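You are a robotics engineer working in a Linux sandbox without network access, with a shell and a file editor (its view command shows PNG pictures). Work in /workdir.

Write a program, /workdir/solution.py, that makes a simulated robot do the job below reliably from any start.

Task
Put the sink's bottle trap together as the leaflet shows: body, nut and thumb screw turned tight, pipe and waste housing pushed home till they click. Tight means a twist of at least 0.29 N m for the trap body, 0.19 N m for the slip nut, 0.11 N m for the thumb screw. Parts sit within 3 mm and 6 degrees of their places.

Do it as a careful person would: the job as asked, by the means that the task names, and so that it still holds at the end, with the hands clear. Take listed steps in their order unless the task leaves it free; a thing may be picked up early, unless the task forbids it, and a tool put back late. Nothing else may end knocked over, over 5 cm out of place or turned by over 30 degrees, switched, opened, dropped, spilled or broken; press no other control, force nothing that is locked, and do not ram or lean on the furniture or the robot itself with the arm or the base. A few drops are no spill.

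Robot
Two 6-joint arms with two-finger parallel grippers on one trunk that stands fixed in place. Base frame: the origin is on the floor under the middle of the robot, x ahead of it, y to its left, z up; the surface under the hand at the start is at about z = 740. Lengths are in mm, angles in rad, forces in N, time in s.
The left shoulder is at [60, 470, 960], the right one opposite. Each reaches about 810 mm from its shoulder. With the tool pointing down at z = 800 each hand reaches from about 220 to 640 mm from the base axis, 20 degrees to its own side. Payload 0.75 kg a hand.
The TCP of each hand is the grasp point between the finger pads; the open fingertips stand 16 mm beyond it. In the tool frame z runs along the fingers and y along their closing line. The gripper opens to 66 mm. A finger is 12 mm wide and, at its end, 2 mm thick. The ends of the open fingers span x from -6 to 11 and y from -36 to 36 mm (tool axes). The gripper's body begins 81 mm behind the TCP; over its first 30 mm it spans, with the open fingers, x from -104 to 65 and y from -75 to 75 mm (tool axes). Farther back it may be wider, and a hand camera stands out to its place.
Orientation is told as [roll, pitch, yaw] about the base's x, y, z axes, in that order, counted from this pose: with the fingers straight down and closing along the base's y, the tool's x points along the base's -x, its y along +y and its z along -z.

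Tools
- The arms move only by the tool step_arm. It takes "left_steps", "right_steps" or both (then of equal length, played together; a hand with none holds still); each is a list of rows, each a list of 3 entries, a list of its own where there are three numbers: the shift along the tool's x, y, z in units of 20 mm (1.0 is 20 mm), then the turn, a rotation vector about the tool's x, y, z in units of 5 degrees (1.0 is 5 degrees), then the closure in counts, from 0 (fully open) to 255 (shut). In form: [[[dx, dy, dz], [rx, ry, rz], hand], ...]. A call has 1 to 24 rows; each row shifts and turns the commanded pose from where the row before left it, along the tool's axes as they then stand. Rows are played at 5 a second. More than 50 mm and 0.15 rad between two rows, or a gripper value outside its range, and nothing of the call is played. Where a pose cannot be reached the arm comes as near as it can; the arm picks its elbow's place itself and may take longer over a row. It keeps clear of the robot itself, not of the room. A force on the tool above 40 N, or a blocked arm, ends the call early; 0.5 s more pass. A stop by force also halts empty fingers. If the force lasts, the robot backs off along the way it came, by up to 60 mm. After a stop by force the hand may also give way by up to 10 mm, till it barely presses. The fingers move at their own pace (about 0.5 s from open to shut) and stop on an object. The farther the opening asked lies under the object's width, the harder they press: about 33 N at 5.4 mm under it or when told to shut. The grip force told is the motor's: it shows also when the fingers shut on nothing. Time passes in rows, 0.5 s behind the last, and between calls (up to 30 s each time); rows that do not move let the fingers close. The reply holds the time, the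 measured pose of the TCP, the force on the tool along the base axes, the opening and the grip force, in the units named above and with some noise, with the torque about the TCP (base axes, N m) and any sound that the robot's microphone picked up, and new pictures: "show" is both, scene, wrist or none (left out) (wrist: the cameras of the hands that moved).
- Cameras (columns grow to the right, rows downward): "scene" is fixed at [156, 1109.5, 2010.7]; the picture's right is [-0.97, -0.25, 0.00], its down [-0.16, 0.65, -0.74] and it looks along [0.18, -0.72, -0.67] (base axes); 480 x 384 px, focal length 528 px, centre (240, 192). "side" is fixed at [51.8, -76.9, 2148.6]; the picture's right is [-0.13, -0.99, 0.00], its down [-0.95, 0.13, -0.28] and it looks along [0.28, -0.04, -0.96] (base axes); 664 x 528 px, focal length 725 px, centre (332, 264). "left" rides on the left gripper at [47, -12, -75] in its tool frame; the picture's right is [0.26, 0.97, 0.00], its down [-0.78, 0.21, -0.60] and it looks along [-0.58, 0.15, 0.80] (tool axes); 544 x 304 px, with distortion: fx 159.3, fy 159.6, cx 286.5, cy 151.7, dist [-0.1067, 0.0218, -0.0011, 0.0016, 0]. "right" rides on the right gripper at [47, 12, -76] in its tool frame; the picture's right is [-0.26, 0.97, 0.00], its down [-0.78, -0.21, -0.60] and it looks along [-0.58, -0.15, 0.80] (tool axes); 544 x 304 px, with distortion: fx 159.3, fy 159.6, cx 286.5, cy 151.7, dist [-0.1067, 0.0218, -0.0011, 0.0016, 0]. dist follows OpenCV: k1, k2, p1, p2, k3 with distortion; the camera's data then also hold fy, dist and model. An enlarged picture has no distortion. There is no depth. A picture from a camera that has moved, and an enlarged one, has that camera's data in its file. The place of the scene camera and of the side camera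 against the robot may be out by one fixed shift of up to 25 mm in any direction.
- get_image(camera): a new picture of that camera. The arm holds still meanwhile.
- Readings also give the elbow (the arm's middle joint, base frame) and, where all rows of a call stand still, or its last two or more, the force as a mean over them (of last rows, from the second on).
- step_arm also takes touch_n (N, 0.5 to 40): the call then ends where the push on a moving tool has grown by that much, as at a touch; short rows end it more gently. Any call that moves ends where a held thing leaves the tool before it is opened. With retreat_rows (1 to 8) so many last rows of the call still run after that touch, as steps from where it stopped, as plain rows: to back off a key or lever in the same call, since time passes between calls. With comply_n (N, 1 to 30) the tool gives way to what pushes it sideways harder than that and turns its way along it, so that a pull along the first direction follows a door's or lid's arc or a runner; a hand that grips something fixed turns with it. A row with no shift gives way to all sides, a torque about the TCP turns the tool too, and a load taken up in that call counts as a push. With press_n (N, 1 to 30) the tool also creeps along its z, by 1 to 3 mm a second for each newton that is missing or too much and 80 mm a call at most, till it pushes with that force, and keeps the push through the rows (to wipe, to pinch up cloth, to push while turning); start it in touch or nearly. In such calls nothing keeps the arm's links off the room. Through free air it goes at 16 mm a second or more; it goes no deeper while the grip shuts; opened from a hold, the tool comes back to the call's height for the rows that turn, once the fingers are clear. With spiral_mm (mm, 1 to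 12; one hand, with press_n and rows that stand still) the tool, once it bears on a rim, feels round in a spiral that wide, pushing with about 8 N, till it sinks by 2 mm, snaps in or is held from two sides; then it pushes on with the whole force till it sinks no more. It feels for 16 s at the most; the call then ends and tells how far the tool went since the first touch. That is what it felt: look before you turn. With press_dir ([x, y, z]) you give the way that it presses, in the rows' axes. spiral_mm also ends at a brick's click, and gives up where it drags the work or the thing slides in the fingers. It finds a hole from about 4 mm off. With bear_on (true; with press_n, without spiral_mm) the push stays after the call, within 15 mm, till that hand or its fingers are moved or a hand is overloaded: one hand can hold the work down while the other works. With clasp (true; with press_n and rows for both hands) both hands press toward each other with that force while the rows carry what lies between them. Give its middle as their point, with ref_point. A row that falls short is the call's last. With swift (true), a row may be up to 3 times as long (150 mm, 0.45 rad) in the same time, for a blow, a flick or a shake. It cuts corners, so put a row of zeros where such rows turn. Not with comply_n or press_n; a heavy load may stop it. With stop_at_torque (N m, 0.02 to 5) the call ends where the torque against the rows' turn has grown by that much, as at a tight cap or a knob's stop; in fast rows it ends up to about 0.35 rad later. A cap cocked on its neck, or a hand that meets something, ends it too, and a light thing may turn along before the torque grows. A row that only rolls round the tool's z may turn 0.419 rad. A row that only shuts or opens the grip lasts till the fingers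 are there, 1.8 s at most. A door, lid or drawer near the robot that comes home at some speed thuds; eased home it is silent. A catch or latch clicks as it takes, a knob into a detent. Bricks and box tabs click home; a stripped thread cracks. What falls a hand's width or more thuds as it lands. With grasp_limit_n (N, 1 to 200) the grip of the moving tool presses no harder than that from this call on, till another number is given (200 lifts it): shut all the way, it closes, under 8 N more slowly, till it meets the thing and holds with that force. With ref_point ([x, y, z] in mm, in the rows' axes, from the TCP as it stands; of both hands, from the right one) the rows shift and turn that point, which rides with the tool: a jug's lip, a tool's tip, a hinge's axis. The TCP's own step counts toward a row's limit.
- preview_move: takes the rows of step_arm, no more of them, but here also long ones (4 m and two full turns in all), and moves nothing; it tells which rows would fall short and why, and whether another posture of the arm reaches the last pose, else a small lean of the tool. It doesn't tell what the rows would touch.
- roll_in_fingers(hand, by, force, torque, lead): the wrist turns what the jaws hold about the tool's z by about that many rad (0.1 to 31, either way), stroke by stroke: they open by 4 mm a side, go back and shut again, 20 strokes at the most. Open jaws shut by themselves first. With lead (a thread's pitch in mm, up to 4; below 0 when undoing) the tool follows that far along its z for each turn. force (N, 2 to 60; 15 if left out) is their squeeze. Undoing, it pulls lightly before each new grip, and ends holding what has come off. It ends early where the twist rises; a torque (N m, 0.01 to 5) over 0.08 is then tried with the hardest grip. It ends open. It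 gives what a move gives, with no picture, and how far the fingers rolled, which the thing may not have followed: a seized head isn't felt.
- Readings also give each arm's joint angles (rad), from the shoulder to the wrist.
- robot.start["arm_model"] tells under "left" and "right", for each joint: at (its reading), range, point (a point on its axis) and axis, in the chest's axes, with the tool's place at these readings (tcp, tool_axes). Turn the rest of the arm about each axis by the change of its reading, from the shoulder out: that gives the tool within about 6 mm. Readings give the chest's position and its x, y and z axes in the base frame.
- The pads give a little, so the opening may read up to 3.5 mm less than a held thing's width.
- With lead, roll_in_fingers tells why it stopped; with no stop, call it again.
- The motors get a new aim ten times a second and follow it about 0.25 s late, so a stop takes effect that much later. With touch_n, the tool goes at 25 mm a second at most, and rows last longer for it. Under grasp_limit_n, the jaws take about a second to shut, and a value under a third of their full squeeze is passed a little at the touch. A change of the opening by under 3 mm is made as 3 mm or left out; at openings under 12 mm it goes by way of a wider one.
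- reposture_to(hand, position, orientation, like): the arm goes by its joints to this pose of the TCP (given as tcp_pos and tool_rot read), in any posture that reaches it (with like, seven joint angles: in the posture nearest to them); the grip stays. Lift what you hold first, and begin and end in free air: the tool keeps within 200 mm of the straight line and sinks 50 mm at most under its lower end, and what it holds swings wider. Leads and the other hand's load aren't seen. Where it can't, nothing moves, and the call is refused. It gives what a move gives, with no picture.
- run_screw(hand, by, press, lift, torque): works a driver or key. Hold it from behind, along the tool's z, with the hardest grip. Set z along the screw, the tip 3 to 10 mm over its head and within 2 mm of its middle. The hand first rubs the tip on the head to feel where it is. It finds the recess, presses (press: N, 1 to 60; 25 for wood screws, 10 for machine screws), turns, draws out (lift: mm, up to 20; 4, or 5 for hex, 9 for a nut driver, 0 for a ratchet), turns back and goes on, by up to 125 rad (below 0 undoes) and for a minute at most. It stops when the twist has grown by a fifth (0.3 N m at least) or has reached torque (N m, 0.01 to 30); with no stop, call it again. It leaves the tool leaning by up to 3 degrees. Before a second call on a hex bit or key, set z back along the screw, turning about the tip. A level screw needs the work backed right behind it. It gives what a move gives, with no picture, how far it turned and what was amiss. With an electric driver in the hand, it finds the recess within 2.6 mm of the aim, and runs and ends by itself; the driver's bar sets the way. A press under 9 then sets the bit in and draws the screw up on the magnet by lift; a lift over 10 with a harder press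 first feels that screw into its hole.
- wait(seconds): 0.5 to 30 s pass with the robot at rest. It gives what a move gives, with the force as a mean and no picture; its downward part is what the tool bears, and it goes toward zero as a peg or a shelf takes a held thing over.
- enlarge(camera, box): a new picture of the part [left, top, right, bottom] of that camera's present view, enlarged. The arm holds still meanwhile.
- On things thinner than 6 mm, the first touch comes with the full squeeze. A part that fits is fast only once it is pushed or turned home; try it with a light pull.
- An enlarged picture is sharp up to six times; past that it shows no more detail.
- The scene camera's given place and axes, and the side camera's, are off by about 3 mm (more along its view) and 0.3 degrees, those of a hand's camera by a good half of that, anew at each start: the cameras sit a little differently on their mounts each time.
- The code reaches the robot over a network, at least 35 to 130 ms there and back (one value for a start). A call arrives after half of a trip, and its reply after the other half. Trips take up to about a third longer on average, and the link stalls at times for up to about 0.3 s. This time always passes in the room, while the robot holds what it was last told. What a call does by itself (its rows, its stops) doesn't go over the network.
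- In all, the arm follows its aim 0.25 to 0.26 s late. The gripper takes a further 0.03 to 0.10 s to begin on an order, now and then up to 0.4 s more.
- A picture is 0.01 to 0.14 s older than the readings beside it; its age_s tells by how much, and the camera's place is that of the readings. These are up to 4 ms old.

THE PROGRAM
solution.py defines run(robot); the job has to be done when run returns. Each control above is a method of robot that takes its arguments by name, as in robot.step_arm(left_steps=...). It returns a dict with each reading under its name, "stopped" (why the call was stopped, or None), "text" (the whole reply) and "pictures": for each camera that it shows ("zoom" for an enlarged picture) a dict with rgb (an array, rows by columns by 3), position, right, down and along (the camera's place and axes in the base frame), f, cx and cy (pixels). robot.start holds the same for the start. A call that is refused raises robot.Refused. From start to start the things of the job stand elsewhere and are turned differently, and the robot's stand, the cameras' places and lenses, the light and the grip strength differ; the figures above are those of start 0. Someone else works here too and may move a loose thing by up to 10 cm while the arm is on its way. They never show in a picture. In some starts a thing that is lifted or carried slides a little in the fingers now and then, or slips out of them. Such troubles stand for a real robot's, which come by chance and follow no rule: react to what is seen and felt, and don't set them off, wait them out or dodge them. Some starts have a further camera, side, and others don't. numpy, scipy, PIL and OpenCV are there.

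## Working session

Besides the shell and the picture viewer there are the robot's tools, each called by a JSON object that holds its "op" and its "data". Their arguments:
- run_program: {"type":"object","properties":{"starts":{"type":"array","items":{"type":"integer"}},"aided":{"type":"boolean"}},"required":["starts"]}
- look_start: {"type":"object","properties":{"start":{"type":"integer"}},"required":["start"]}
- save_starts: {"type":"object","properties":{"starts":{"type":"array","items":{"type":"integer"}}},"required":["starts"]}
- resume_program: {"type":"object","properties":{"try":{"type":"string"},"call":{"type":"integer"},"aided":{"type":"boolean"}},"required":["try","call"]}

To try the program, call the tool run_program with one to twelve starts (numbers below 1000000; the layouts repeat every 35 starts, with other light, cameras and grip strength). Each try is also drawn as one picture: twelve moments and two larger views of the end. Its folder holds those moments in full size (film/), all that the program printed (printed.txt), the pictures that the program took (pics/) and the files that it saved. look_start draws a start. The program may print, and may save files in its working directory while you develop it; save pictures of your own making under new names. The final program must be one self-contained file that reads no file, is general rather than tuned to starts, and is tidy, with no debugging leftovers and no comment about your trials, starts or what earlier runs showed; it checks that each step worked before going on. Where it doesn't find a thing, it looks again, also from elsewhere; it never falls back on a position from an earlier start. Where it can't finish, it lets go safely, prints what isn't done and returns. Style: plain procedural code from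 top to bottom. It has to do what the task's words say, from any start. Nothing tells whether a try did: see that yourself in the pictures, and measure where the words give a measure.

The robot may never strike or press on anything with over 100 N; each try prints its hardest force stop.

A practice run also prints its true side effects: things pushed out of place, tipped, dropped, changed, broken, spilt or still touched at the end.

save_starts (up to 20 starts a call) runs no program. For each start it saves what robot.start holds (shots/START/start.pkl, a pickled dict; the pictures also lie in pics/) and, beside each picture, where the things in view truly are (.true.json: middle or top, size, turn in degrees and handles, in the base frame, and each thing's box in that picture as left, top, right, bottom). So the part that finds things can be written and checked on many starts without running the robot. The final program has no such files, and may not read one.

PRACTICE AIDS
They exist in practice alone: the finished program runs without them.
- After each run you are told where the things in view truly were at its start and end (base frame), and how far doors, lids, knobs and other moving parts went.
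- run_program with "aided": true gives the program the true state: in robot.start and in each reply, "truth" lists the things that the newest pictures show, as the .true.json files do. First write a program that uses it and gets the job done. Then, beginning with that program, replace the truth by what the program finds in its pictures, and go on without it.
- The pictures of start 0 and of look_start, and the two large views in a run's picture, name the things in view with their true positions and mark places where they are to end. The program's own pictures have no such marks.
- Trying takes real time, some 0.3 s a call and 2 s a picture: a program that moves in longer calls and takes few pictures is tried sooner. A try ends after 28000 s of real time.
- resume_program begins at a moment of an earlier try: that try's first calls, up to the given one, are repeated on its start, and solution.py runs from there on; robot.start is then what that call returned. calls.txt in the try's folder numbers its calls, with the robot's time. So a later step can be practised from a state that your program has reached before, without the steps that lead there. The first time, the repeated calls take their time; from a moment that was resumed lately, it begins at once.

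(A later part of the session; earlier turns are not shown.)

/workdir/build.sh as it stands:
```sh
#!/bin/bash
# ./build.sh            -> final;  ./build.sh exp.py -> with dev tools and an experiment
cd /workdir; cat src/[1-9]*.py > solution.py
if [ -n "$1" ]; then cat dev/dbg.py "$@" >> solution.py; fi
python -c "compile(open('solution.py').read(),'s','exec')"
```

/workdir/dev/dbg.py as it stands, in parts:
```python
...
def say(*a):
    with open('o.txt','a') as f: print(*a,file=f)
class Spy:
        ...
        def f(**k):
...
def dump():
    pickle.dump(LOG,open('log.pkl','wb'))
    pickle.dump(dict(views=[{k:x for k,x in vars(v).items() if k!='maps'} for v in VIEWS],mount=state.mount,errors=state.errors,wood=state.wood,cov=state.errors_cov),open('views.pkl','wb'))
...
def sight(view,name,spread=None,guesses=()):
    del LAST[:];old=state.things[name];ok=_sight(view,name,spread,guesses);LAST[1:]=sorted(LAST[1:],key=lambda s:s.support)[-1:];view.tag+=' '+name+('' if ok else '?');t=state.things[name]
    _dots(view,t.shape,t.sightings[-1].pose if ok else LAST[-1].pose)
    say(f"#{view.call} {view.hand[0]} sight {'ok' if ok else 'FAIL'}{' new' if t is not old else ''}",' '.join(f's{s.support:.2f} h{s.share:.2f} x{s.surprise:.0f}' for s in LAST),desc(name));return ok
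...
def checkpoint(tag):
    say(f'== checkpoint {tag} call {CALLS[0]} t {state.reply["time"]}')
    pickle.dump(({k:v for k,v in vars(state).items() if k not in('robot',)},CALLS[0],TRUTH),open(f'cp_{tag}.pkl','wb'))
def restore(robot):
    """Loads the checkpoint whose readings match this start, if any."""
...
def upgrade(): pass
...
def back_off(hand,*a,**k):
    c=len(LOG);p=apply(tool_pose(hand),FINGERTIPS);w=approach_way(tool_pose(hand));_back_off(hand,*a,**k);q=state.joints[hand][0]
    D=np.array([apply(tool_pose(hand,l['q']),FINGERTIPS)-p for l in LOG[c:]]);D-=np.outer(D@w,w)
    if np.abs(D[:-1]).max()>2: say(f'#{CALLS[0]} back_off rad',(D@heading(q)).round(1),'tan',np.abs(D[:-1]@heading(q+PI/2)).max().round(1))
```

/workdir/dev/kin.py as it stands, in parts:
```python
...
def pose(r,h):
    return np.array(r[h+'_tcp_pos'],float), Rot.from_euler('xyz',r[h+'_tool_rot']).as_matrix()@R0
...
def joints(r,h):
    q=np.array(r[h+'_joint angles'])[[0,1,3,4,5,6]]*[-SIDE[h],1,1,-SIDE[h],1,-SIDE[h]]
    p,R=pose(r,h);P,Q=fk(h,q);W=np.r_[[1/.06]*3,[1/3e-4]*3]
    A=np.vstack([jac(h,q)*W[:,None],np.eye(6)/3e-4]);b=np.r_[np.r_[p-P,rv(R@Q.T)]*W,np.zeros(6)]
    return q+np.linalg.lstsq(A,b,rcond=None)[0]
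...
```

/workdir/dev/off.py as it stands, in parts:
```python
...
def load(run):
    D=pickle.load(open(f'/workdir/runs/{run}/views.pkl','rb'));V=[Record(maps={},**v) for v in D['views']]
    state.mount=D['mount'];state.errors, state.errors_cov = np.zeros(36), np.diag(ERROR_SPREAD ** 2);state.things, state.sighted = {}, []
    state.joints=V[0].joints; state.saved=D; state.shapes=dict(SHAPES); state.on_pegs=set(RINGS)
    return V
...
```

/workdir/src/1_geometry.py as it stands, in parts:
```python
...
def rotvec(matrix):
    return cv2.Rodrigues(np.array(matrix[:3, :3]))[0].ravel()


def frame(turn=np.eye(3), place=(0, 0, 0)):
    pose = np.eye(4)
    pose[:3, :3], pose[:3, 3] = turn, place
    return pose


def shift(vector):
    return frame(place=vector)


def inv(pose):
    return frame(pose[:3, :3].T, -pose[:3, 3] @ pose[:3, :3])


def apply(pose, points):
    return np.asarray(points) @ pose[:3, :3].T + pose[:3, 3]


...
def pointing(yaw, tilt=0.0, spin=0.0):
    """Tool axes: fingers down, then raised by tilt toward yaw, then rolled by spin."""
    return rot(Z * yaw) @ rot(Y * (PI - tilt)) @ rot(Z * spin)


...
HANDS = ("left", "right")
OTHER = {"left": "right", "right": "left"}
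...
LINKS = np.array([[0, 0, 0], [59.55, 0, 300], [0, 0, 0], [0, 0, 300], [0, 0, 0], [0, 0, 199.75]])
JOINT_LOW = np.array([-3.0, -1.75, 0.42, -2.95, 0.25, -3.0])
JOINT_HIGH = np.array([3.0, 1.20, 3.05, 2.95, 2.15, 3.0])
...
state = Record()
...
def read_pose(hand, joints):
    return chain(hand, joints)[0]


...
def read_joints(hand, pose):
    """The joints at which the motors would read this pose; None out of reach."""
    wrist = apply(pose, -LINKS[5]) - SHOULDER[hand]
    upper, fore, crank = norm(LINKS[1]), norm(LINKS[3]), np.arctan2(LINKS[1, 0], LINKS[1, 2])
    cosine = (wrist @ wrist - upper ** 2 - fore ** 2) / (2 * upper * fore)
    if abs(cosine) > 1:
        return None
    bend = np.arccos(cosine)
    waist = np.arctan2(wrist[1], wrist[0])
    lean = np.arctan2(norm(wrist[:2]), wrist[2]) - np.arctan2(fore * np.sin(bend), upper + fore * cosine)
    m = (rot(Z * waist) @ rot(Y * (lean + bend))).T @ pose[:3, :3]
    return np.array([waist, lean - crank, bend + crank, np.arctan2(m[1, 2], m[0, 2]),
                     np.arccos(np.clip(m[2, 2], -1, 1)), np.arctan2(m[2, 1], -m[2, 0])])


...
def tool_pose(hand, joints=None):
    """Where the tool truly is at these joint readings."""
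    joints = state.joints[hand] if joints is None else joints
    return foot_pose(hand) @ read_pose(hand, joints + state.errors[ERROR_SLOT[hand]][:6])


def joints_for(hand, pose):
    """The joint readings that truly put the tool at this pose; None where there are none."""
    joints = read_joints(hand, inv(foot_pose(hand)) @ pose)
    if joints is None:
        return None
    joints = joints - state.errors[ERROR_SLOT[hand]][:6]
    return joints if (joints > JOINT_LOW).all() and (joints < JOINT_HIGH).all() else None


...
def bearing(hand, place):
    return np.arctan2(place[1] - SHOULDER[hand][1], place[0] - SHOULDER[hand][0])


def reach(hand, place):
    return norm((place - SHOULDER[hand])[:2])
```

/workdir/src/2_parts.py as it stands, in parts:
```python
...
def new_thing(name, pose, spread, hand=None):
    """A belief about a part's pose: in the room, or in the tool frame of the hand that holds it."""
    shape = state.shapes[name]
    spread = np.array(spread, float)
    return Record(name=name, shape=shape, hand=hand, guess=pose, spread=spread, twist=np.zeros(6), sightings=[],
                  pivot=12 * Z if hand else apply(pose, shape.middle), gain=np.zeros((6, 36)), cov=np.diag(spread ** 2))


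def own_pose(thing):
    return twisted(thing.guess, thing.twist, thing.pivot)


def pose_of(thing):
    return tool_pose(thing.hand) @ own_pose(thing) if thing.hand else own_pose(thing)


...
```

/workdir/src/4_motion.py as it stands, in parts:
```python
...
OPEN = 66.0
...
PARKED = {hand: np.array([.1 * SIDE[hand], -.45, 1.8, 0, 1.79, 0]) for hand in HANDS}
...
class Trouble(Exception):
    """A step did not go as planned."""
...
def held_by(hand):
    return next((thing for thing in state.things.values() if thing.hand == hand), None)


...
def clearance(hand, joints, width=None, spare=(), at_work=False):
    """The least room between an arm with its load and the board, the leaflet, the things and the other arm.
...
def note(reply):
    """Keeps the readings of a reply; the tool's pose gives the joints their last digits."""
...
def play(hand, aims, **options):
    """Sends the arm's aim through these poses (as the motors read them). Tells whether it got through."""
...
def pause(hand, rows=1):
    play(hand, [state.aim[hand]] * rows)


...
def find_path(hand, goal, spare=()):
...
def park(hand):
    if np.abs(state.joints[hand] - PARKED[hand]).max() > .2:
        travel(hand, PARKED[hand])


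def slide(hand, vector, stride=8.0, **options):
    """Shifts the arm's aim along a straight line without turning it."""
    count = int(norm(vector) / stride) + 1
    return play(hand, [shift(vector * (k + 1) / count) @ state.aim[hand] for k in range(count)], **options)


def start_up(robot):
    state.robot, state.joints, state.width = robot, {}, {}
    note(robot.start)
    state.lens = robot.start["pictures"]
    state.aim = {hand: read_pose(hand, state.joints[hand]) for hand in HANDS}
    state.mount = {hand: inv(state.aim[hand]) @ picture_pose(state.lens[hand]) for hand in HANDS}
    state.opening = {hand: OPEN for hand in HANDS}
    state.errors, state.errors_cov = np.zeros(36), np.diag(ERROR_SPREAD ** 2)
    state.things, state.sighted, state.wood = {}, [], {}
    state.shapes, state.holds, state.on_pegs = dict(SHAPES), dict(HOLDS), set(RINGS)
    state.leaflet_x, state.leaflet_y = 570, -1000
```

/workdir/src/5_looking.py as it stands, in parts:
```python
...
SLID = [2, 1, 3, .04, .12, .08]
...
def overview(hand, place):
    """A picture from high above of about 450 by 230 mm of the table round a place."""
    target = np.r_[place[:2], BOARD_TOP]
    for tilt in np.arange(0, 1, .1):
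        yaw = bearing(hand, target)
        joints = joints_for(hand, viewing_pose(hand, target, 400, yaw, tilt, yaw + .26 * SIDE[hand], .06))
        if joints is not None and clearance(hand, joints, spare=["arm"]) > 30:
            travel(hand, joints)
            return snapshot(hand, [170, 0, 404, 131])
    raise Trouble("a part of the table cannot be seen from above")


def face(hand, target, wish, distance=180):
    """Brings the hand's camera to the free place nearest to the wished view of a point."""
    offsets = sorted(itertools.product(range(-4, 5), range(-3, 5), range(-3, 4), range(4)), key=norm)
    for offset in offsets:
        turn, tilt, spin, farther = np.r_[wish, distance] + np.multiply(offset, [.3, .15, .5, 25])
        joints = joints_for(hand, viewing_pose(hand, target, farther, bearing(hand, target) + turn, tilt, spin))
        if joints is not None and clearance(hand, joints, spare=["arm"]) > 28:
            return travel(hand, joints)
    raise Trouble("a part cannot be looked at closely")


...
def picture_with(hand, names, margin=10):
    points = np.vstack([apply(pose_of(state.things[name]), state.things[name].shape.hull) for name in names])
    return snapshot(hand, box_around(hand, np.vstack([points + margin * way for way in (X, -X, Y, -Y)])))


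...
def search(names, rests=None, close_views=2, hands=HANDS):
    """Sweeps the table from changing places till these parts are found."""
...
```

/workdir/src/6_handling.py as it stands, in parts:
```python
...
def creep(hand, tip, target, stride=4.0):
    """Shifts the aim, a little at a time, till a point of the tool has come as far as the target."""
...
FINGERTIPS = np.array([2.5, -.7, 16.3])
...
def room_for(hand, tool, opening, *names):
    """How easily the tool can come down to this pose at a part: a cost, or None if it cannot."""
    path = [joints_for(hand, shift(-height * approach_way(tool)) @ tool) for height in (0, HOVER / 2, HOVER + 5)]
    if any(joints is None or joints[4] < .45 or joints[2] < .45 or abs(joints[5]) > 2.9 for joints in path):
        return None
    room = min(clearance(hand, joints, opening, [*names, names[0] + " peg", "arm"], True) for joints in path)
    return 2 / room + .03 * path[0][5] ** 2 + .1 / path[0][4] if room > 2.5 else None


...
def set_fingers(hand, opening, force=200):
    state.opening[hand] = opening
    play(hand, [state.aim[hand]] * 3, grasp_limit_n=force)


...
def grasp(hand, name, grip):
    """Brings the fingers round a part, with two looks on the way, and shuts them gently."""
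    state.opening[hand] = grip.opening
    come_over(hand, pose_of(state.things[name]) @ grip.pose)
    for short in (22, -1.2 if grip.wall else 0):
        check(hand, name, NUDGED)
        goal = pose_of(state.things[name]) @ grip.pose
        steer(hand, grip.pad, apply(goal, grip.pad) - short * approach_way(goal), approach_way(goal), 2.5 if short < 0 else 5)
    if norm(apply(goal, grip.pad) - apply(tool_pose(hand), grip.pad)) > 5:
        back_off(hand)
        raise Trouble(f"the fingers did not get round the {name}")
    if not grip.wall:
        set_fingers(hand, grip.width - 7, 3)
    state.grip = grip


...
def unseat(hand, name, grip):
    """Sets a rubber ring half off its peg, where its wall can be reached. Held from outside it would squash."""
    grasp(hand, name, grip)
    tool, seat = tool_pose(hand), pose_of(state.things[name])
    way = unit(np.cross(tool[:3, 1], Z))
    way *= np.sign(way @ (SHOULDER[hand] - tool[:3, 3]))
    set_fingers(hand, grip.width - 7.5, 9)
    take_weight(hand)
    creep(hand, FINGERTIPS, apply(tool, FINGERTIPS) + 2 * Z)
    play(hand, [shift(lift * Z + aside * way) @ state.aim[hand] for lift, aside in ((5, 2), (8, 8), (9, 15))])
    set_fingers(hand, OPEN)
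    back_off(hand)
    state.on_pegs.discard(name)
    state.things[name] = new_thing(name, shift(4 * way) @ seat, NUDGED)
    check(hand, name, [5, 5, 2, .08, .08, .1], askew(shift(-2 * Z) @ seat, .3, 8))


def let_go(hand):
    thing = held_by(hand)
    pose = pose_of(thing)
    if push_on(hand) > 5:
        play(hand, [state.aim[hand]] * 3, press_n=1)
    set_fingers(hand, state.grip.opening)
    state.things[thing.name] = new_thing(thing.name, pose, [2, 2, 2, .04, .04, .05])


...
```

```bash
cd /workdir; cat dev/dbg.py; for f in dev/e1.py dev/e3.py dev/e4.py dev/off.py; do echo "## $f"; cat $f; done; cat tmp/sv.py
```

```text
# ======== dev only
import pickle, time, os, traceback
np.set_printoptions(linewidth=200, suppress=True, precision=2)
TRUE_NAMES={'trap bowl':'bowl','bowl seal':'seal','pipe washer':'washer','waste gasket':'gasket','slip nut':'nut','inlet pipe':'pipe','waste housing':'housing','waste strainer':'strainer','thumb screw':'screw','trap body':'body','trap board':'board','trap leaflet':'leaflet'}
VIEWS=[]; LOG=[]; TRUTH={}; CALLS=[0]
def say(*a):
    with open('o.txt','a') as f: print(*a,file=f)
class Spy:
    def __init__(s,robot): s.r=robot; s.start=robot.start; s.Refused=robot.Refused; s.eat(robot.start)
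    def eat(s,r):
        for t in r.get('truth') or []: TRUTH[TRUE_NAMES.get(t['name'],t['name'])]=t
    def __getattr__(s,n):
        def f(**k):
            CALLS[0]+=1
            r=getattr(s.r,n)(**k); s.eat(r)
            if n not in('enlarge','get_image'):
                x=[l for l in r['text'].split('\n') if not l.startswith(('right_','chest','left_','time','truth')) and 'joints allow' not in l]
                if x or r['stopped']: say('   !!',CALLS[0],n,r['stopped'],x)
                h=k.get('hand') or ('left' if 'left_steps' in k else 'right')
                note(r);q=state.joints[h];c=read_joints(h,state.aim[h]);p=tool_pose(h)[:3,3];F=np.array(r[h+'_force']);b=bearing(h,p)
                LOG.append(dict(call=CALLS[0],hand=h,q=q,aim=state.aim[h],F=F,M=r[h+'_moment'],n=len(k.get(h+'_steps',[])),rows=k.get(h+'_steps'),stopped=r['stopped'],t=r['time']))
                with open('moves.txt','a') as g: print(CALLS[0],n[:4] if n!='step_arm' else '',h[0],len(k.get(h+'_steps',[])),f'r{reach(h,p):.1f} t{b*550:.1f} z{p[2]:.1f} F {F@heading(b):.0f} {F@heading(b+PI/2):.0f} {F[2]:.1f} Mz',r[h+'_moment'][2],'w',r[h+'_gripper_width'],r[h+'_grip_force'],f'q6 {q[5]:.2f} lag',*((q-c)*1e3).round().astype(int) if c is not None else '',*[f'{a}={b}' for a,b in k.items() if 'steps' not in a],x or '',file=g)
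            return r
        return f
def _peek(r,h):
    q=np.array(r[h+'_joint angles'])[[0,1,3,4,5,6]];q[[0,3,5]]*=-SIDE[h];return q
_snapshot=snapshot
def snapshot(hand,box):
    v=_snapshot(hand,box); v.truth=dict(TRUTH); v.call=CALLS[0]; v.tag=''; VIEWS.append(v); return v
def dump():
    pickle.dump(LOG,open('log.pkl','wb'))
    pickle.dump(dict(views=[{k:x for k,x in vars(v).items() if k!='maps'} for v in VIEWS],mount=state.mount,errors=state.errors,wood=state.wood,cov=state.errors_cov),open('views.pkl','wb'))
def outside(P,rad,cam=None):
    cam=cam or ('side' if 'side' in state.lens else 'scene');c=state.lens[cam];d=apply(inv(picture_pose(c)),P)
    u=c['f']*d[:2]/d[2]+[c['cx'],c['cy']];r=c['f']*rad/d[2]
    return state.robot.enlarge(camera=cam,box=[int(max(x,0)) for x in np.r_[u-r,u+r]])
def tr(n):
    t=TRUTH[n];return f"{n} {t['centre']} yaw {t['yaw']} tilt {t['tilt']} z {t['foot_top_z']}"
_edge_maps=edge_maps;_kept=[]
def edge_maps(view,scale):
    if not any(v is view for v in _kept):
        _kept.append(view)
        if len(_kept)>2: _kept.pop(0).maps={}
    return _edge_maps(view,scale)
def _dots(view,shape,pose):
    try: view.__dict__.setdefault('dots',[]).append(project(view,clear_outline(view,shape,pose,1.5,())[0]))
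    except Exception: pass
def desc(n):
    t=state.things[n];P=pose_of(t);s=f"{n} at {P[:3,3].round(1)} tilt {np.degrees(angle(P[:3,2],Z)):.1f}"
    if t.hand: O=own_pose(t);s+=f" in hand {O[:3,3].round(1)} axis {(O[:3,2]*57.3).round(1)}"
    return s
_match=match;LAST=[]
def match(view,thing,others=()):
    s=_match(view,thing,others);LAST.append(s);del LAST[:-30];return s
_sight=sight
def sight(view,name,spread=None,guesses=()):
    del LAST[:];old=state.things[name];ok=_sight(view,name,spread,guesses);LAST[1:]=sorted(LAST[1:],key=lambda s:s.support)[-1:];view.tag+=' '+name+('' if ok else '?');t=state.things[name]
    _dots(view,t.shape,t.sightings[-1].pose if ok else LAST[-1].pose)
    say(f"#{view.call} {view.hand[0]} sight {'ok' if ok else 'FAIL'}{' new' if t is not old else ''}",' '.join(f's{s.support:.2f} h{s.share:.2f} x{s.surprise:.0f}' for s in LAST),desc(name));return ok
_identify=identify
def identify(hand,place,names,*a):
    before=set(state.things);ok=_identify(hand,place,names,*a);say(f'#{CALLS[0]} identify',place.round(),set(state.things)-before or 'NOTHING');return ok
def checkpoint(tag):
    say(f'== checkpoint {tag} call {CALLS[0]} t {state.reply["time"]}')
    pickle.dump(({k:v for k,v in vars(state).items() if k not in('robot',)},CALLS[0],TRUTH),open(f'cp_{tag}.pkl','wb'))
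def restore(robot):
    """Loads the checkpoint whose readings match this start, if any."""
    import glob
    if robot.start['time']==0: start_up(Spy(robot));return False
    for f in sorted(glob.glob('/workdir/runs/*/cp_*.pkl'),reverse=True):
        o=open(os.path.dirname(f)+'/o.txt').read();tag=os.path.basename(f)[3:-4]
        t=[float(l.split()[-1]) for l in o.split('\n') if l.startswith(f'== checkpoint {tag} ')]
        if not t or abs(t[-1]-robot.start['time'])>40: continue
        d,c,T=pickle.load(open(f,'rb'))
        if all(norm(np.subtract(d['reply'][h+'_tcp_pos'],robot.start[h+'_tcp_pos']))<.9 for h in HANDS):
            vars(state).update(d);CALLS[0]=c;TRUTH.update(T);state.robot=Spy(robot);note(robot.start);say('restored',f);upgrade();return True
    raise RuntimeError('no checkpoint %s %s'%(robot.start['time'],robot.start['left_tcp_pos']))
_steer=steer
def steer(hand,tip,target,*a,**k):
    c=CALLS[0];ok=_steer(hand,tip,target,*a,**k);m=apply(tool_pose(hand),tip)-target;q=state.joints[hand][0]
    say(f'#{CALLS[0]} {hand[0]} steer {CALLS[0]-c} steps {"ok" if ok else "HIT"} rad {m@heading(q):.1f} tan {m@heading(q+PI/2):.1f} z {m[2]:.1f} F {state.reply[hand+"_force"]} reach {reach(hand,target):.0f}');return ok
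_pick=pick
def pick(hand,name,grip):
    T=pose_of(state.things[name])@grip.pose;say(f'#{CALLS[0]} PICK {name} {hand} w {grip.width} wall {grip.wall} tilt {np.degrees(angle(T[:3,2],-Z)):.0f} slant {T[2,1]:.2f} cost {grip.cost:.2f}')
    _pick(hand,name,grip);say('   width',state.width[hand],state.reply[hand+'_grip_force'])
def photo(hand,P,rad,tag):
    v=picture_of(hand,P,rad);v.tag=tag;return v
def turn_no(first):
    import glob
    return len([d for d in glob.glob('/workdir/runs/*/film.png') if int(d.split('/')[3][:3])>=first])
def inhand(hand,name,tag,z0=10):
    v=photo(hand,apply(tool_pose(hand),Z*z0),42,tag);best=None
    for z in (z0-4,z0,z0+4):
        for p in (-.5,-.25,0,.25,.5):
            s=_match(v,new_thing(name,frame(rot(Y*(PI+p)),[1,0,z])@shift(-SHAPES[name].middle),[2,1,3,.05,.12,.05],hand))
            if best is None or s.support>best.support: best=s
    O=camera_mount(hand)@best.pose;return f's{best.support:.2f} mid {apply(O,SHAPES[name].middle).round(1)} ax {(O[:2,2]*57.3).round()}'
def S(seat): return f'seat {seat[:3,3].round(1)} tilt {np.degrees(angle(seat[:3,2],Z)):.1f} bowl {stack_pose()[:3,3].round(1)}'
def upgrade(): pass
_back_off=back_off
def back_off(hand,*a,**k):
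    c=len(LOG);p=apply(tool_pose(hand),FINGERTIPS);w=approach_way(tool_pose(hand));_back_off(hand,*a,**k);q=state.joints[hand][0]
    D=np.array([apply(tool_pose(hand,l['q']),FINGERTIPS)-p for l in LOG[c:]]);D-=np.outer(D@w,w)
    if np.abs(D[:-1]).max()>2: say(f'#{CALLS[0]} back_off rad',(D@heading(q)).round(1),'tan',np.abs(D[:-1]@heading(q+PI/2)).max().round(1))
## dev/e1.py
def run(robot):
    start_up(Spy(robot)); rs=np.random.RandomState(0)
    try:
        for h in HANDS: park(h)
        state.robot.get_image(camera='scene')
        for h,ys in(('left',(300,40)),('right',(-170,-430))):
            for y,x in [(ys[0],x) for x in(320,460,600)]+[(ys[1],x) for x in(600,460,320)]:
                v=overview(h,np.array([x,y]))
                if v: v.tag='survey'
                else: say('no view',x,y)
            park(h)
        b=TRUTH['board']['centre'];state.leaflet_x=b[0]+190;state.leaflet_y=b[1]-80
        TRUTH['block']=dict(centre=[b[0],b[1]-320,760])
        for h in HANDS:
            for n in PROFILES:
                c=np.array(TRUTH[n]['centre'])
                if n!='bowl' and reach(h,c)>reach(OTHER[h],c): continue
                for k,(dy,tilt,spin) in enumerate([(0,.35,0),(.6,.75,1.3),(-.6,.75,-1.3),(0,.15,2.6),(1.2,1.,0)][:5 if n=='bowl' else 3]):
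                    for t in range(30):
                        q=joints_for(h,viewing_pose(h,c,175,bearing(h,c)+dy+rs.randn()*t*.02,tilt+rs.randn()*t*.015,spin+rs.randn()*t*.03))
                        if q is not None and clearance(h,q)>30 and min(x[2]-r for x,r in zip(*arm_balls(h,q,66)))>825: break
                    else: say('none',n,k);continue
                    global BOARD_TOP
                    BOARD_TOP=812
                    try: travel(h,q)
                    except Trouble as e: say(e);continue
                    finally: BOARD_TOP=752.
                    snapshot(h,box_around(h,c+(SHAPES[n].size+14)*np.vstack([np.eye(3),-np.eye(3)]))).tag=n
            park(h)
    finally: dump()
## dev/e3.py
def run(robot):
    try:
        restore(robot);hand='right';name='seal'
        state.things[name]=[t for t in state.sighted if t.name==name][-1];state.shapes['bowl']=SHAPES['bowl'];loosen('bowl',NUDGED)
        press_down(hand,name,51.5);seat=seat_of(hand,name,30);say(S(seat))
        if seat[2,3]<33:
            add_to_stack(name,seat)
            name='body';hand=nearer_hand(middle_of(state.things[name]));P=middle_of(state.things[name])
            spots=free_spots(name,lambda p:3*max(0,reach(hand,p)-500)+.2*norm(p-P))
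            say(spots[0],move_part(hand,name,SLANTED,[shift(p) for p in spots]))
            pick(hand,name,usable_grips(hand,name,AXIAL)[0]);bring_over(hand,name,-2.3)
            say('height',lower(hand,name,36));pause(hand);checkpoint('bodyon')
    except Exception: say(traceback.format_exc());print('EXC')
    finally: dump()
## dev/e4.py
WORKER,HELPER='right','left'
def side_grips(point):
    found=[]
    for yaw in np.arange(36)*PI/18:
        tool=frame(pointing(yaw,1.4),point)@shift(9*Z-FINGERTIPS)
        path=[joints_for(HELPER,tool@shift(-d*Z)) for d in (0,40,80)]
        if all(j is not None and j[4]>.5 and j[2]>.6 and abs(j[3])<2.6 for j in path):
            room=min(clearance(HELPER,j,OPEN,['bowl','body','arm'],True) for j in path)
            say(round(np.degrees(yaw)),path[0].round(2),round(room,1),round(clearance(HELPER,path[0],OPEN,['bowl','body'],True),1))
            if room>3: found.append((abs(path[0][3])*.3+1/path[0][4]+.5/path[0][2]+2/room,tool))
    return min(found,key=lambda f:f[0])[1]
def run(robot):
    try:
        restore(robot);hand='right';name='body'
        play(hand,[state.aim[hand]]*4,press_n=1)
        state.things['bowl']=new_thing('bowl',own_pose(state.things[name])@shift(-40*Z),[1,1,2,.02,.02,.1],hand)
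        back_off(hand,42);P=apply(pose_of(state.things['bowl']),13.5*Z);say(P)
        tool=side_grips(P);h=HELPER
        travel(h,joints_for(h,shift(60*Z)@tool@shift(-75*Z)));slide(h,-50*Z)
        pad=FINGERTIPS-9*Z
        for back in (45,0):
            v=picture_with(h,['bowl','body']);sight(v,'body');sight(v,'bowl');P=apply(pose_of(state.things['bowl']),13.5*Z)
            creep(h,pad,P-back*tool[:3,2],8);say('miss',apply(inv(tool_pose(h)),P)-pad,np.degrees(rotvec(inv(tool)@tool_pose(h))))
        set_fingers(h,30);v=picture_with(h,['bowl','body']);sight(v,'body');sight(v,'bowl')
        pause(h);checkpoint('steady')
        r=state.robot.roll_in_fingers(hand=hand,by=25,lead=3,torque=.4,force=25);note(r)
        v=picture_with(h,['bowl','body']);v.tag='end'
    except Exception: say(traceback.format_exc());print('EXC')
    finally: dump()
## dev/off.py
import glob,sys,os
for f in sorted(glob.glob('/workdir/src/[1-9]*.py'))+['/workdir/dev/dbg.py']: exec(compile(open(f).read(),f,'exec'))
def load(run):
    D=pickle.load(open(f'/workdir/runs/{run}/views.pkl','rb'));V=[Record(maps={},**v) for v in D['views']]
    state.mount=D['mount'];state.errors, state.errors_cov = np.zeros(36), np.diag(ERROR_SPREAD ** 2);state.things, state.sighted = {}, []
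    state.joints=V[0].joints; state.saved=D; state.shapes=dict(SHAPES); state.on_pegs=set(RINGS)
    return V
def drawn(v,shape,pose,z=1.5):
    im=cv2.resize(v.rgb,None,fx=z,fy=z,interpolation=cv2.INTER_CUBIC);P=clear_outline(v,shape,pose,1.5,())[0];uv=(project(v,P)+.5)*z-.5
    for u in uv: cv2.circle(im,tuple(np.round(u*16).astype(int).tolist()),10,(0,255,0),-1,cv2.LINE_AA,4)
    lo=np.maximum(uv.min(0)-12,0).astype(int);hi=(uv.max(0)+12).astype(int)
    return im[lo[1]:hi[1],lo[0]:hi[0]]
def sheet(ims,cols,sc=1):
    from PIL import Image
    sys.path.insert(0,'/workdir/tmp');from mont import mont
    if os.path.exists('/workdir/tmp/m1.png'): os.remove('/workdir/tmp/m1.png')
    mont([Image.fromarray(np.ascontiguousarray(i)) for i in ims],'/workdir/tmp/m1.png',cols,sc)
import pickle,sys,re,os
from PIL import Image,ImageDraw
sys.path.insert(0,'/workdir/tmp')
from mont import mont
if os.path.exists('/workdir/tmp/m1.png'): os.remove('/workdir/tmp/m1.png')
V=pickle.load(open(sys.argv[1]+'/views.pkl','rb'))['views'];ims=[]
for i,v in enumerate(V):
    if re.search(sys.argv[2],f"#{v['call']} {v['tag']}"):
        im=Image.fromarray(v['rgb']);d=ImageDraw.Draw(im)
        if len(sys.argv)<6:
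            for u in v.get('dots',[]): d.point([tuple(x) for x in u],fill=(0,255,0))
        d.text((2,2),f"{v['call']} {v['hand'][0]} {v['tag']}",fill=(255,255,0));ims.append(im)
mont(ims,'/workdir/tmp/m1.png',int(sys.argv[3]),float(sys.argv[4]))
```

```bash
cd /workdir; ls runs | tail -12; ls runs/049_start0 runs/049_start0/film tmp pics start0/pics; cat runs/049_start0/o.txt | cut -c1-260 | tail -32
```

```text
038_start0
039_start0
040_start0
041_start0
042_start0
043_start0
044_start0
045_start0
046_start0
047_start0
048_start0
049_start0
pics:

runs/049_start0:
calls.txt
cp_steady.pkl
film
film.png
log.pkl
moves.txt
o.txt
pics
printed.txt
solution.py
views.pkl

runs/049_start0/film:
00_489s.png
01_489s.png
02_515s.png
03_515s.png
04_515s.png
05_542s.png
06_542s.png
07_586s.png
08_586s.png
09_586s.png
10_586s.png
11_586s.png

start0/pics:
000_left.json
000_left.png
000_right.json
000_right.png
000_scene.json
000_scene.png
000_side.json
000_side.png

tmp:
a1.py
a2.py
a3.py
a4.py
a5.py
a6.py
a7.py
a8.py
a9.py
b1.py
b2.py
b3.py
ba.py
c1.py
c2.py
c3.py
c4.py
c5.py
c6.py
c7.py
c8.py
c9.py
d1.py
d2.py
d3.py
d4.py
f1.py
f2.py
f3.py
f4.py
fing.py
m1.png
m2.png
m3.png
mont.py
o1
obs.pkl
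obs2.pkl
obs3.pkl
show.py
sv.py
tr.py
tr2.py
views.pkl
views2.pkl
   !! 389 step_arm None ['left hand out of reach, approached as far as the arm can: row 1 (row 1: joint 2 at its end (1 is at the shoulder); short by 7.0 mm and 0.0 rad)']
   !! 390 step_arm None ['left hand out of reach, approached as far as the arm can: row 1 (row 1: joint 2 at its end (1 is at the shoulder); short by 8.0 mm and 0.0 rad)']
   !! 391 step_arm None ['left hand out of reach, approached as far as the arm can: row 1 (row 1: joint 2 at its end (1 is at the shoulder); short by 8.0 mm and 0.0 rad)']
   !! 392 step_arm None ['left hand out of reach, approached as far as the arm can: row 1 (row 1: joint 2 at its end (1 is at the shoulder); short by 7.0 mm and 0.0 rad)']
miss [-114.58 -388.87  -42.25] [2.48 0.28 1.07]
#393 l sight FAIL s0.00 h0.00 x0 body at [ 272.5 -489.5 1041.7] tilt 2.2 in hand [ 0.2 -0.6 77.3] axis [  0.6  -0.2 -57.3]
#393 l sight FAIL s0.00 h0.00 x0 bowl at [ 272.5 -488.  1001.7] tilt 2.2 in hand [ -0.2  -0.5 117.3] axis [  0.6  -0.2 -57.3]
   !! 394 step_arm None ['left hand out of reach, approached as far as the arm can: row 1 (row 1: joint 2 at its end (1 is at the shoulder); short by 8.0 mm and 0.0 rad)']
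   !! 395 step_arm None ['left hand out of reach, approached as far as the arm can: row 1 (row 1: joint 2 at its end (1 is at the shoulder); short by 7.0 mm and 0.0 rad)']
   !! 396 step_arm None ['left hand out of reach, approached as far as the arm can: row 1 (row 1: joint 2 at its end (1 is at the shoulder); short by 8.0 mm and 0.0 rad)']
   !! 397 step_arm None ['left hand out of reach, approached as far as the arm can: row 1 (row 1: joint 2 at its end (1 is at the shoulder); short by 8.0 mm and 0.0 rad)']
   !! 398 step_arm None ['left hand out of reach, approached as far as the arm can: row 1 (row 1: joint 2 at its end (1 is at the shoulder); short by 9.0 mm and 0.0 rad)']
   !! 399 step_arm None ['left hand out of reach, approached as far as the arm can: row 1 (row 1: joint 2 at its end (1 is at the shoulder); short by 8.0 mm and 0.0 rad)']
   !! 400 step_arm None ['left hand out of reach, approached as far as the arm can: row 1 (row 1: joint 2 at its end (1 is at the shoulder); short by 9.0 mm and 0.0 rad)']
   !! 401 step_arm None ['left hand out of reach, approached as far as the arm can: row 1 (row 1: joint 2 at its end (1 is at the shoulder); short by 7.0 mm and 0.0 rad)']
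   !! 402 step_arm None ['left hand out of reach, approached as far as the arm can: row 1 (row 1: joint 2 at its end (1 is at the shoulder); short by 7.0 mm and 0.0 rad)']
   !! 403 step_arm None ['left hand out of reach, approached as far as the arm can: row 1 (row 1: joint 2 at its end (1 is at the shoulder); short by 9.0 mm and 0.0 rad)']
   !! 404 step_arm None ['left hand out of reach, approached as far as the arm can: row 1 (row 1: joint 2 at its end (1 is at the shoulder); short by 8.0 mm and 0.0 rad)']
   !! 405 step_arm None ['left hand out of reach, approached as far as the arm can: row 1 (row 1: joint 2 at its end (1 is at the shoulder); short by 11.0 mm and 0.0 rad)']
   !! 406 step_arm None ['left hand out of reach, approached as far as the arm can: row 1 (row 1: joint 2 at its end (1 is at the shoulder); short by 9.0 mm and 0.0 rad)']
   !! 407 step_arm None ['left hand out of reach, approached as far as the arm can: row 1 (row 1: joint 2 at its end (1 is at the shoulder); short by 10.0 mm and 0.0 rad)']
   !! 408 step_arm None ['left hand out of reach, approached as far as the arm can: row 1 (row 1: joint 2 at its end (1 is at the shoulder); short by 8.0 mm and 0.0 rad)']
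   !! 409 step_arm None ['left hand out of reach, approached as far as the arm can: row 1 (row 1: joint 2 at its end (1 is at the shoulder); short by 8.0 mm and 0.0 rad)']
   !! 410 step_arm None ['left hand out of reach, approached as far as the arm can: row 1 (row 1: joint 2 at its end (1 is at the shoulder); short by 7.0 mm and 0.0 rad)']
   !! 411 step_arm None ['left hand out of reach, approached as far as the arm can: row 1 (row 1: joint 2 at its end (1 is at the shoulder); short by 9.0 mm and 0.0 rad)']
   !! 412 step_arm None ['left hand out of reach, approached as far as the arm can: row 1 (row 1: joint 2 at its end (1 is at the shoulder); short by 8.0 mm and 0.0 rad)']
   !! 413 step_arm None ['left hand out of reach, approached as far as the arm can: row 1 (row 1: joint 2 at its end (1 is at the shoulder); short by 9.0 mm and 0.0 rad)']
miss [-105.39 -379.95  -24.4 ] [5.07 0.84 0.73]
#415 l sight FAIL s0.00 h0.00 x0 body at [ 272.2 -489.5 1041.7] tilt 2.3 in hand [ 0.2 -0.6 77.3] axis [  0.6  -0.2 -57.3]
#415 l sight FAIL s0.00 h0.00 x0 bowl at [ 272.2 -487.9 1001.8] tilt 2.3 in hand [ -0.2  -0.5 117.3] axis [  0.6  -0.2 -57.3]
== checkpoint steady call 416 t 548.3
   !! 417 roll_in_fingers the grip shut on nothing ['heard: thud', 'fingers rolled: 2.618', 'strokes: 2', 'stopped: the grip shut on nothing']
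```

View /workdir/start0/pics/000_side.png

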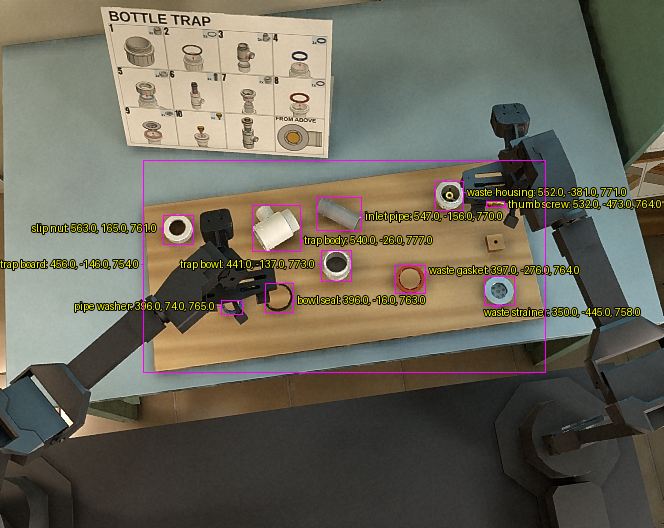

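```bash
cd /workdir; python - <<'E'
import pickle
s=pickle.load(open('shots/0/start.pkl','rb'))
print([j['range'] for j in s['arm_model']['left']['joints']] if 'joints' in s['arm_model']['left'] else s['arm_model']['left'])
E
cat > dev/ed.py <<'E'
import sys
def sub(f,a,b,n=1):
    p='/workdir/'+f if '/' in f else '/workdir/src/'+[x for x in __import__('os').listdir('/workdir/src') if x.startswith(f)][0]
    s=open(p).read()
    if s.count(a)!=n: print('!!! count',s.count(a),f,a[:70]);return
    open(p,'w').write(s.replace(a,b))
def put(f,name,text):
    "replace top-level def name (or append)"
    import re
    p='/workdir/'+f if '/' in f else '/workdir/src/'+[x for x in __import__('os').listdir('/workdir/src') if x.startswith(f)][0]
    s=open(p).read();m=re.search(r'^def '+name+r'\(.*?\n(?=\n\n|\S|\Z)',s,re.S|re.M)
    text=text.strip('\n')+'\n' if text else ''
    if m: s=s[:m.start()]+text+(s[m.end():] if text else s[m.end():].lstrip('\n'))
    else: s=s.rstrip('\n')+'\n\n\n'+text+'\n\n'
    open(p,'w').write(s)
E
cd dev; python - <<'E'
from ed import *
sub('1_','''    """The joints at which the motors would read this pose; None out of reach."""''','''    """The joints at which the motors would read this pose; None out of reach. For level fingers the wrist bends up."""''')
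sub('1_','''    return np.array([waist, lean - crank, bend + crank, np.arctan2(m[1, 2], m[0, 2]),
                     np.arccos(np.clip(m[2, 2], -1, 1)), np.arctan2(m[2, 1], -m[2, 0])])''','''    sign = 1 if pose[2, 2] < -.33 else -1
    return np.array([waist, lean - crank, bend + crank, np.arctan2(sign * m[1, 2], sign * m[0, 2]),
                     sign * np.arccos(np.clip(m[2, 2], -1, 1)), np.arctan2(sign * m[2, 1], -sign * m[2, 0])])''')
sub('1_','JOINT_LOW = np.array([-3.0, -1.75, 0.42, -2.95, 0.25, -3.0])','JOINT_LOW = np.array([-3.0, -1.75, 0.42, -2.95, -1.75, -3.0])')
sub('1_','return joints if (joints > JOINT_LOW).all() and (joints < JOINT_HIGH).all() else None','return joints if (joints > JOINT_LOW).all() and (joints < JOINT_HIGH).all() and abs(joints[4]) > .25 else None')
sub('5_','''        if joints is not None and clearance(hand, joints, spare=["arm"]) > 28:''','''        if joints is not None and joints[4] > 0 and clearance(hand, joints, spare=movable(hand)) > 28:''')
sub('5_','''clearance(hand, joints, spare=["arm"]) > 30''','''clearance(hand, joints, spare=movable(hand)) > 30''')
sub('6_','''[*names, names[0] + " peg", "arm"]''','''[*names, names[0] + " peg", *movable(hand)]''')
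put('4_','travel','''
def movable(hand):
    """What can be moved out of this hand's way: the other arm, unless it has hold of something."""
    return ["arm"] if state.grip[OTHER[hand]] is None else []


def travel(hand, goal):
    """Takes an arm to these joints through free air, moving the other one aside if it is in the way."""
    crowded = clearance(hand, goal) < min(20, clearance(hand, goal, spare=movable(hand)))
    path = None if crowded else find_path(hand, goal)
    if path is None and movable(hand) and goal is not PARKED[hand]:
        park(OTHER[hand])
        path = find_path(hand, goal)
    if path is None:
        raise Trouble(f"the {hand} arm has no free way")
    aims = [read_pose(hand, joints) for joints in path]
    if not play(hand, [read_pose(hand, state.joints[hand])] + aims + aims[-1:]):
        raise Trouble(f"the {hand} arm was stopped: {state.reply['stopped']}")
''')
sub('4_','''    state.opening = {hand: OPEN for hand in HANDS}''','''    state.opening, state.grip = dict.fromkeys(HANDS, OPEN), dict.fromkeys(HANDS)''')
sub('6_','    state.grip = grip\n','    state.grip[hand] = grip\n')
sub('6_','''    set_fingers(hand, OPEN)
    back_off(hand)
    state.on_pegs''','''    set_fingers(hand, OPEN)
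    state.grip[hand] = None
    back_off(hand)
    state.on_pegs''')
sub('6_','''    set_fingers(hand, state.grip.opening)
''','''    set_fingers(hand, state.grip[hand].opening)
    state.grip[hand] = None
''')
sub('7_','state.grip.opening','state.grip[hand].opening')
sub('dev/dbg.py','def upgrade(): pass','''def upgrade():
    if not isinstance(getattr(state,'grip',None),dict): g=getattr(state,'grip',None);state.grip={h:g if held_by(h) else None for h in HANDS}''')
sub('dev/dbg.py',"if x or r['stopped']: say('   !!',CALLS[0],n,r['stopped'],x)","""if x or r['stopped']:
                    if CALLS[0]>NOISY[0]+2 or r['stopped'] or 'heard' in r['text']: say('   !!',CALLS[0],n,r['stopped'],x)
                    NOISY[0]=CALLS[0]""")
sub('dev/dbg.py',"CALLS=[0]\n","CALLS=[0]; NOISY=[-9]\n")
E
cat > /workdir/dev/e4.py <<'E'
WORKER,HELPER='right','left'
SIDE_PAD=FINGERTIPS-9*Z
def side_grip(point):
    found=[]
    for yaw in bearing(HELPER,point)+np.radians(np.arange(-60,31,10)):
        tool=frame(pointing(yaw,1.4),point)@shift(-SIDE_PAD)
        path=[joints_for(HELPER,tool@shift(-d*Z)) for d in (0,50,110)]
        if all(j is not None and j[4]<-.4 and j[2]>.6 for j in path):
            room=min(clearance(HELPER,j,OPEN,['bowl','body'],True) for j in path)
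            say(round(np.degrees(yaw)),path[0].round(2),round(room,1))
            if room>3: found.append((abs(path[0][3])*.3+2/room,tool))
    return min(found,key=lambda f:f[0])[1]
def run(robot):
    try:
        restore(robot);hand='right';name='body'
        play(hand,[state.aim[hand]]*4,press_n=1)
        state.things['bowl']=new_thing('bowl',own_pose(state.things[name])@shift(-40*Z),[1,1,2,.02,.02,.1],hand)
        back_off(hand,46);P=apply(pose_of(state.things['bowl']),13.5*Z);say(P)
        tool=side_grip(P);h=HELPER;way=tool[:3,2]
        travel(h,joints_for(h,shift(25*Z-110*way)@tool));say(state.joints[h]);slide(h,30*way-20*Z)
        for back in (50,0):
            v=picture_with(h,['bowl','body']);assert sight(v,'body',SLID) and sight(v,'bowl',SLID);P=apply(pose_of(state.things['bowl']),13.5*Z)
            creep(h,SIDE_PAD,P-back*way,8);say('miss',apply(inv(tool_pose(h)),P)-SIDE_PAD,np.degrees(rotvec(inv(tool)@tool_pose(h))))
        set_fingers(h,45,3);set_fingers(h,40);v=picture_with(h,['bowl','body']);assert sight(v,'body',SLID) and sight(v,'bowl',SLID)
        pause(h);checkpoint('steady')
        r=state.robot.roll_in_fingers(hand=hand,by=25,lead=3,torque=.4,force=25);note(r)
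        v=picture_with(h,['bowl','body']);v.tag='end'
    except Exception: say(traceback.format_exc());print('EXC')
    finally: dump()
E
cd /workdir; ./build.sh dev/e4.py
```

```text
{'at': [0.97424, 0.6072, 0.0, 0.96901, 0.0014, 1.58965, 0.96813], 'range': [[-3.05433, 3.05433], [-1.81514, 1.22173], [0.0, 0.0], [0.03491, 3.10669], [-3.05433, 3.05433], [-1.8326, 2.19911], [-3.05433, 3.05433]], 'point': [[60.0, 470.0, -48.1], [60.0, 470.0, 0.0], [60.0, 470.0, 0.0], [183.7, 287.9, 212.4], [296.0, 122.5, 211.3], [352.2, 39.7, 210.8], [350.6, 41.8, 106.0]], 'axis': [[0.0, 0.0, -1.0], [0.8273, 0.5618, 0.0], [0.0, 0.0, 0.0], [0.8273, 0.5618, 0.0], [-0.5618, 0.8273, 0.0054], [0.8273, 0.5618, -0.0015], [0.0149, -0.0193, 0.9997]], 'slides': [False, False, False, False, False, False, False], 'tcp': [349.3, 43.6, 11.1], 'tool_axes': [[-0.9999, 0.0051, 0.0142], [0.0054, 0.9998, 0.0192], [-0.0141, 0.0193, -0.9997]]}
```

{"op": "resume_program", "data": {"try": "047_start0", "call": 357}}

```text
start 0: the program ran to its end; ended at 580 s after 60 calls; force stops 0; side effects: none; picture: runs/050_start0/film.png
truly, at the start (base frame, mm): trap bowl middle [441.0, -137.0, 773.0], turned -108.0 degrees; bowl seal middle [396.0, -16.0, 763.0], turned -90.0 degrees; pipe washer middle [396.0, 74.0, 765.0], turned -90.0 degrees; waste gasket middle [397.0, -276.0, 764.0], turned -90.0 degrees; waste strainer middle [350.0, -445.0, 758.0], turned -138.0 degrees; trap body middle [540.0, -26.0, 777.0], turned 26.0 degrees; slip nut middle [563.0, 165.0, 761.0], turned 123.0 degrees; inlet pipe middle [547.0, -156.0, 770.0], turned 149.0 degrees; waste housing middle [552.0, -381.0, 771.0], turned 104.0 degrees; thumb screw middle [532.0, -473.0, 764.0], turned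 -20.0 degrees; trap board middle [456.0, -146.0, 754.0], turned -90.0 degrees
truly, at the end (base frame, mm): trap bowl middle [321.0, -3.0, 773.0], turned -159.0 degrees; bowl seal middle [322.0, -3.0, 783.0], turned -73.0 degrees; pipe washer middle [386.0, 67.0, 765.0], turned -89.0 degrees; waste gasket middle [392.0, -283.0, 764.0], turned -89.0 degrees; waste strainer middle [348.0, -452.0, 758.0], turned -137.0 degrees; trap body middle [312.0, -11.0, 831.0], turned -141.0 degrees; slip nut middle [552.0, 161.0, 761.0], turned 124.0 degrees; inlet pipe middle [541.0, -161.0, 770.0], turned 150.0 degrees; waste housing middle [549.0, -385.0, 771.0], turned 105.0 degrees; thumb screw middle [532.0, -475.0, 764.0], turned -19.0 degrees; trap board middle [450.0, -152.0, 754.0], turned -89.0 degrees
```

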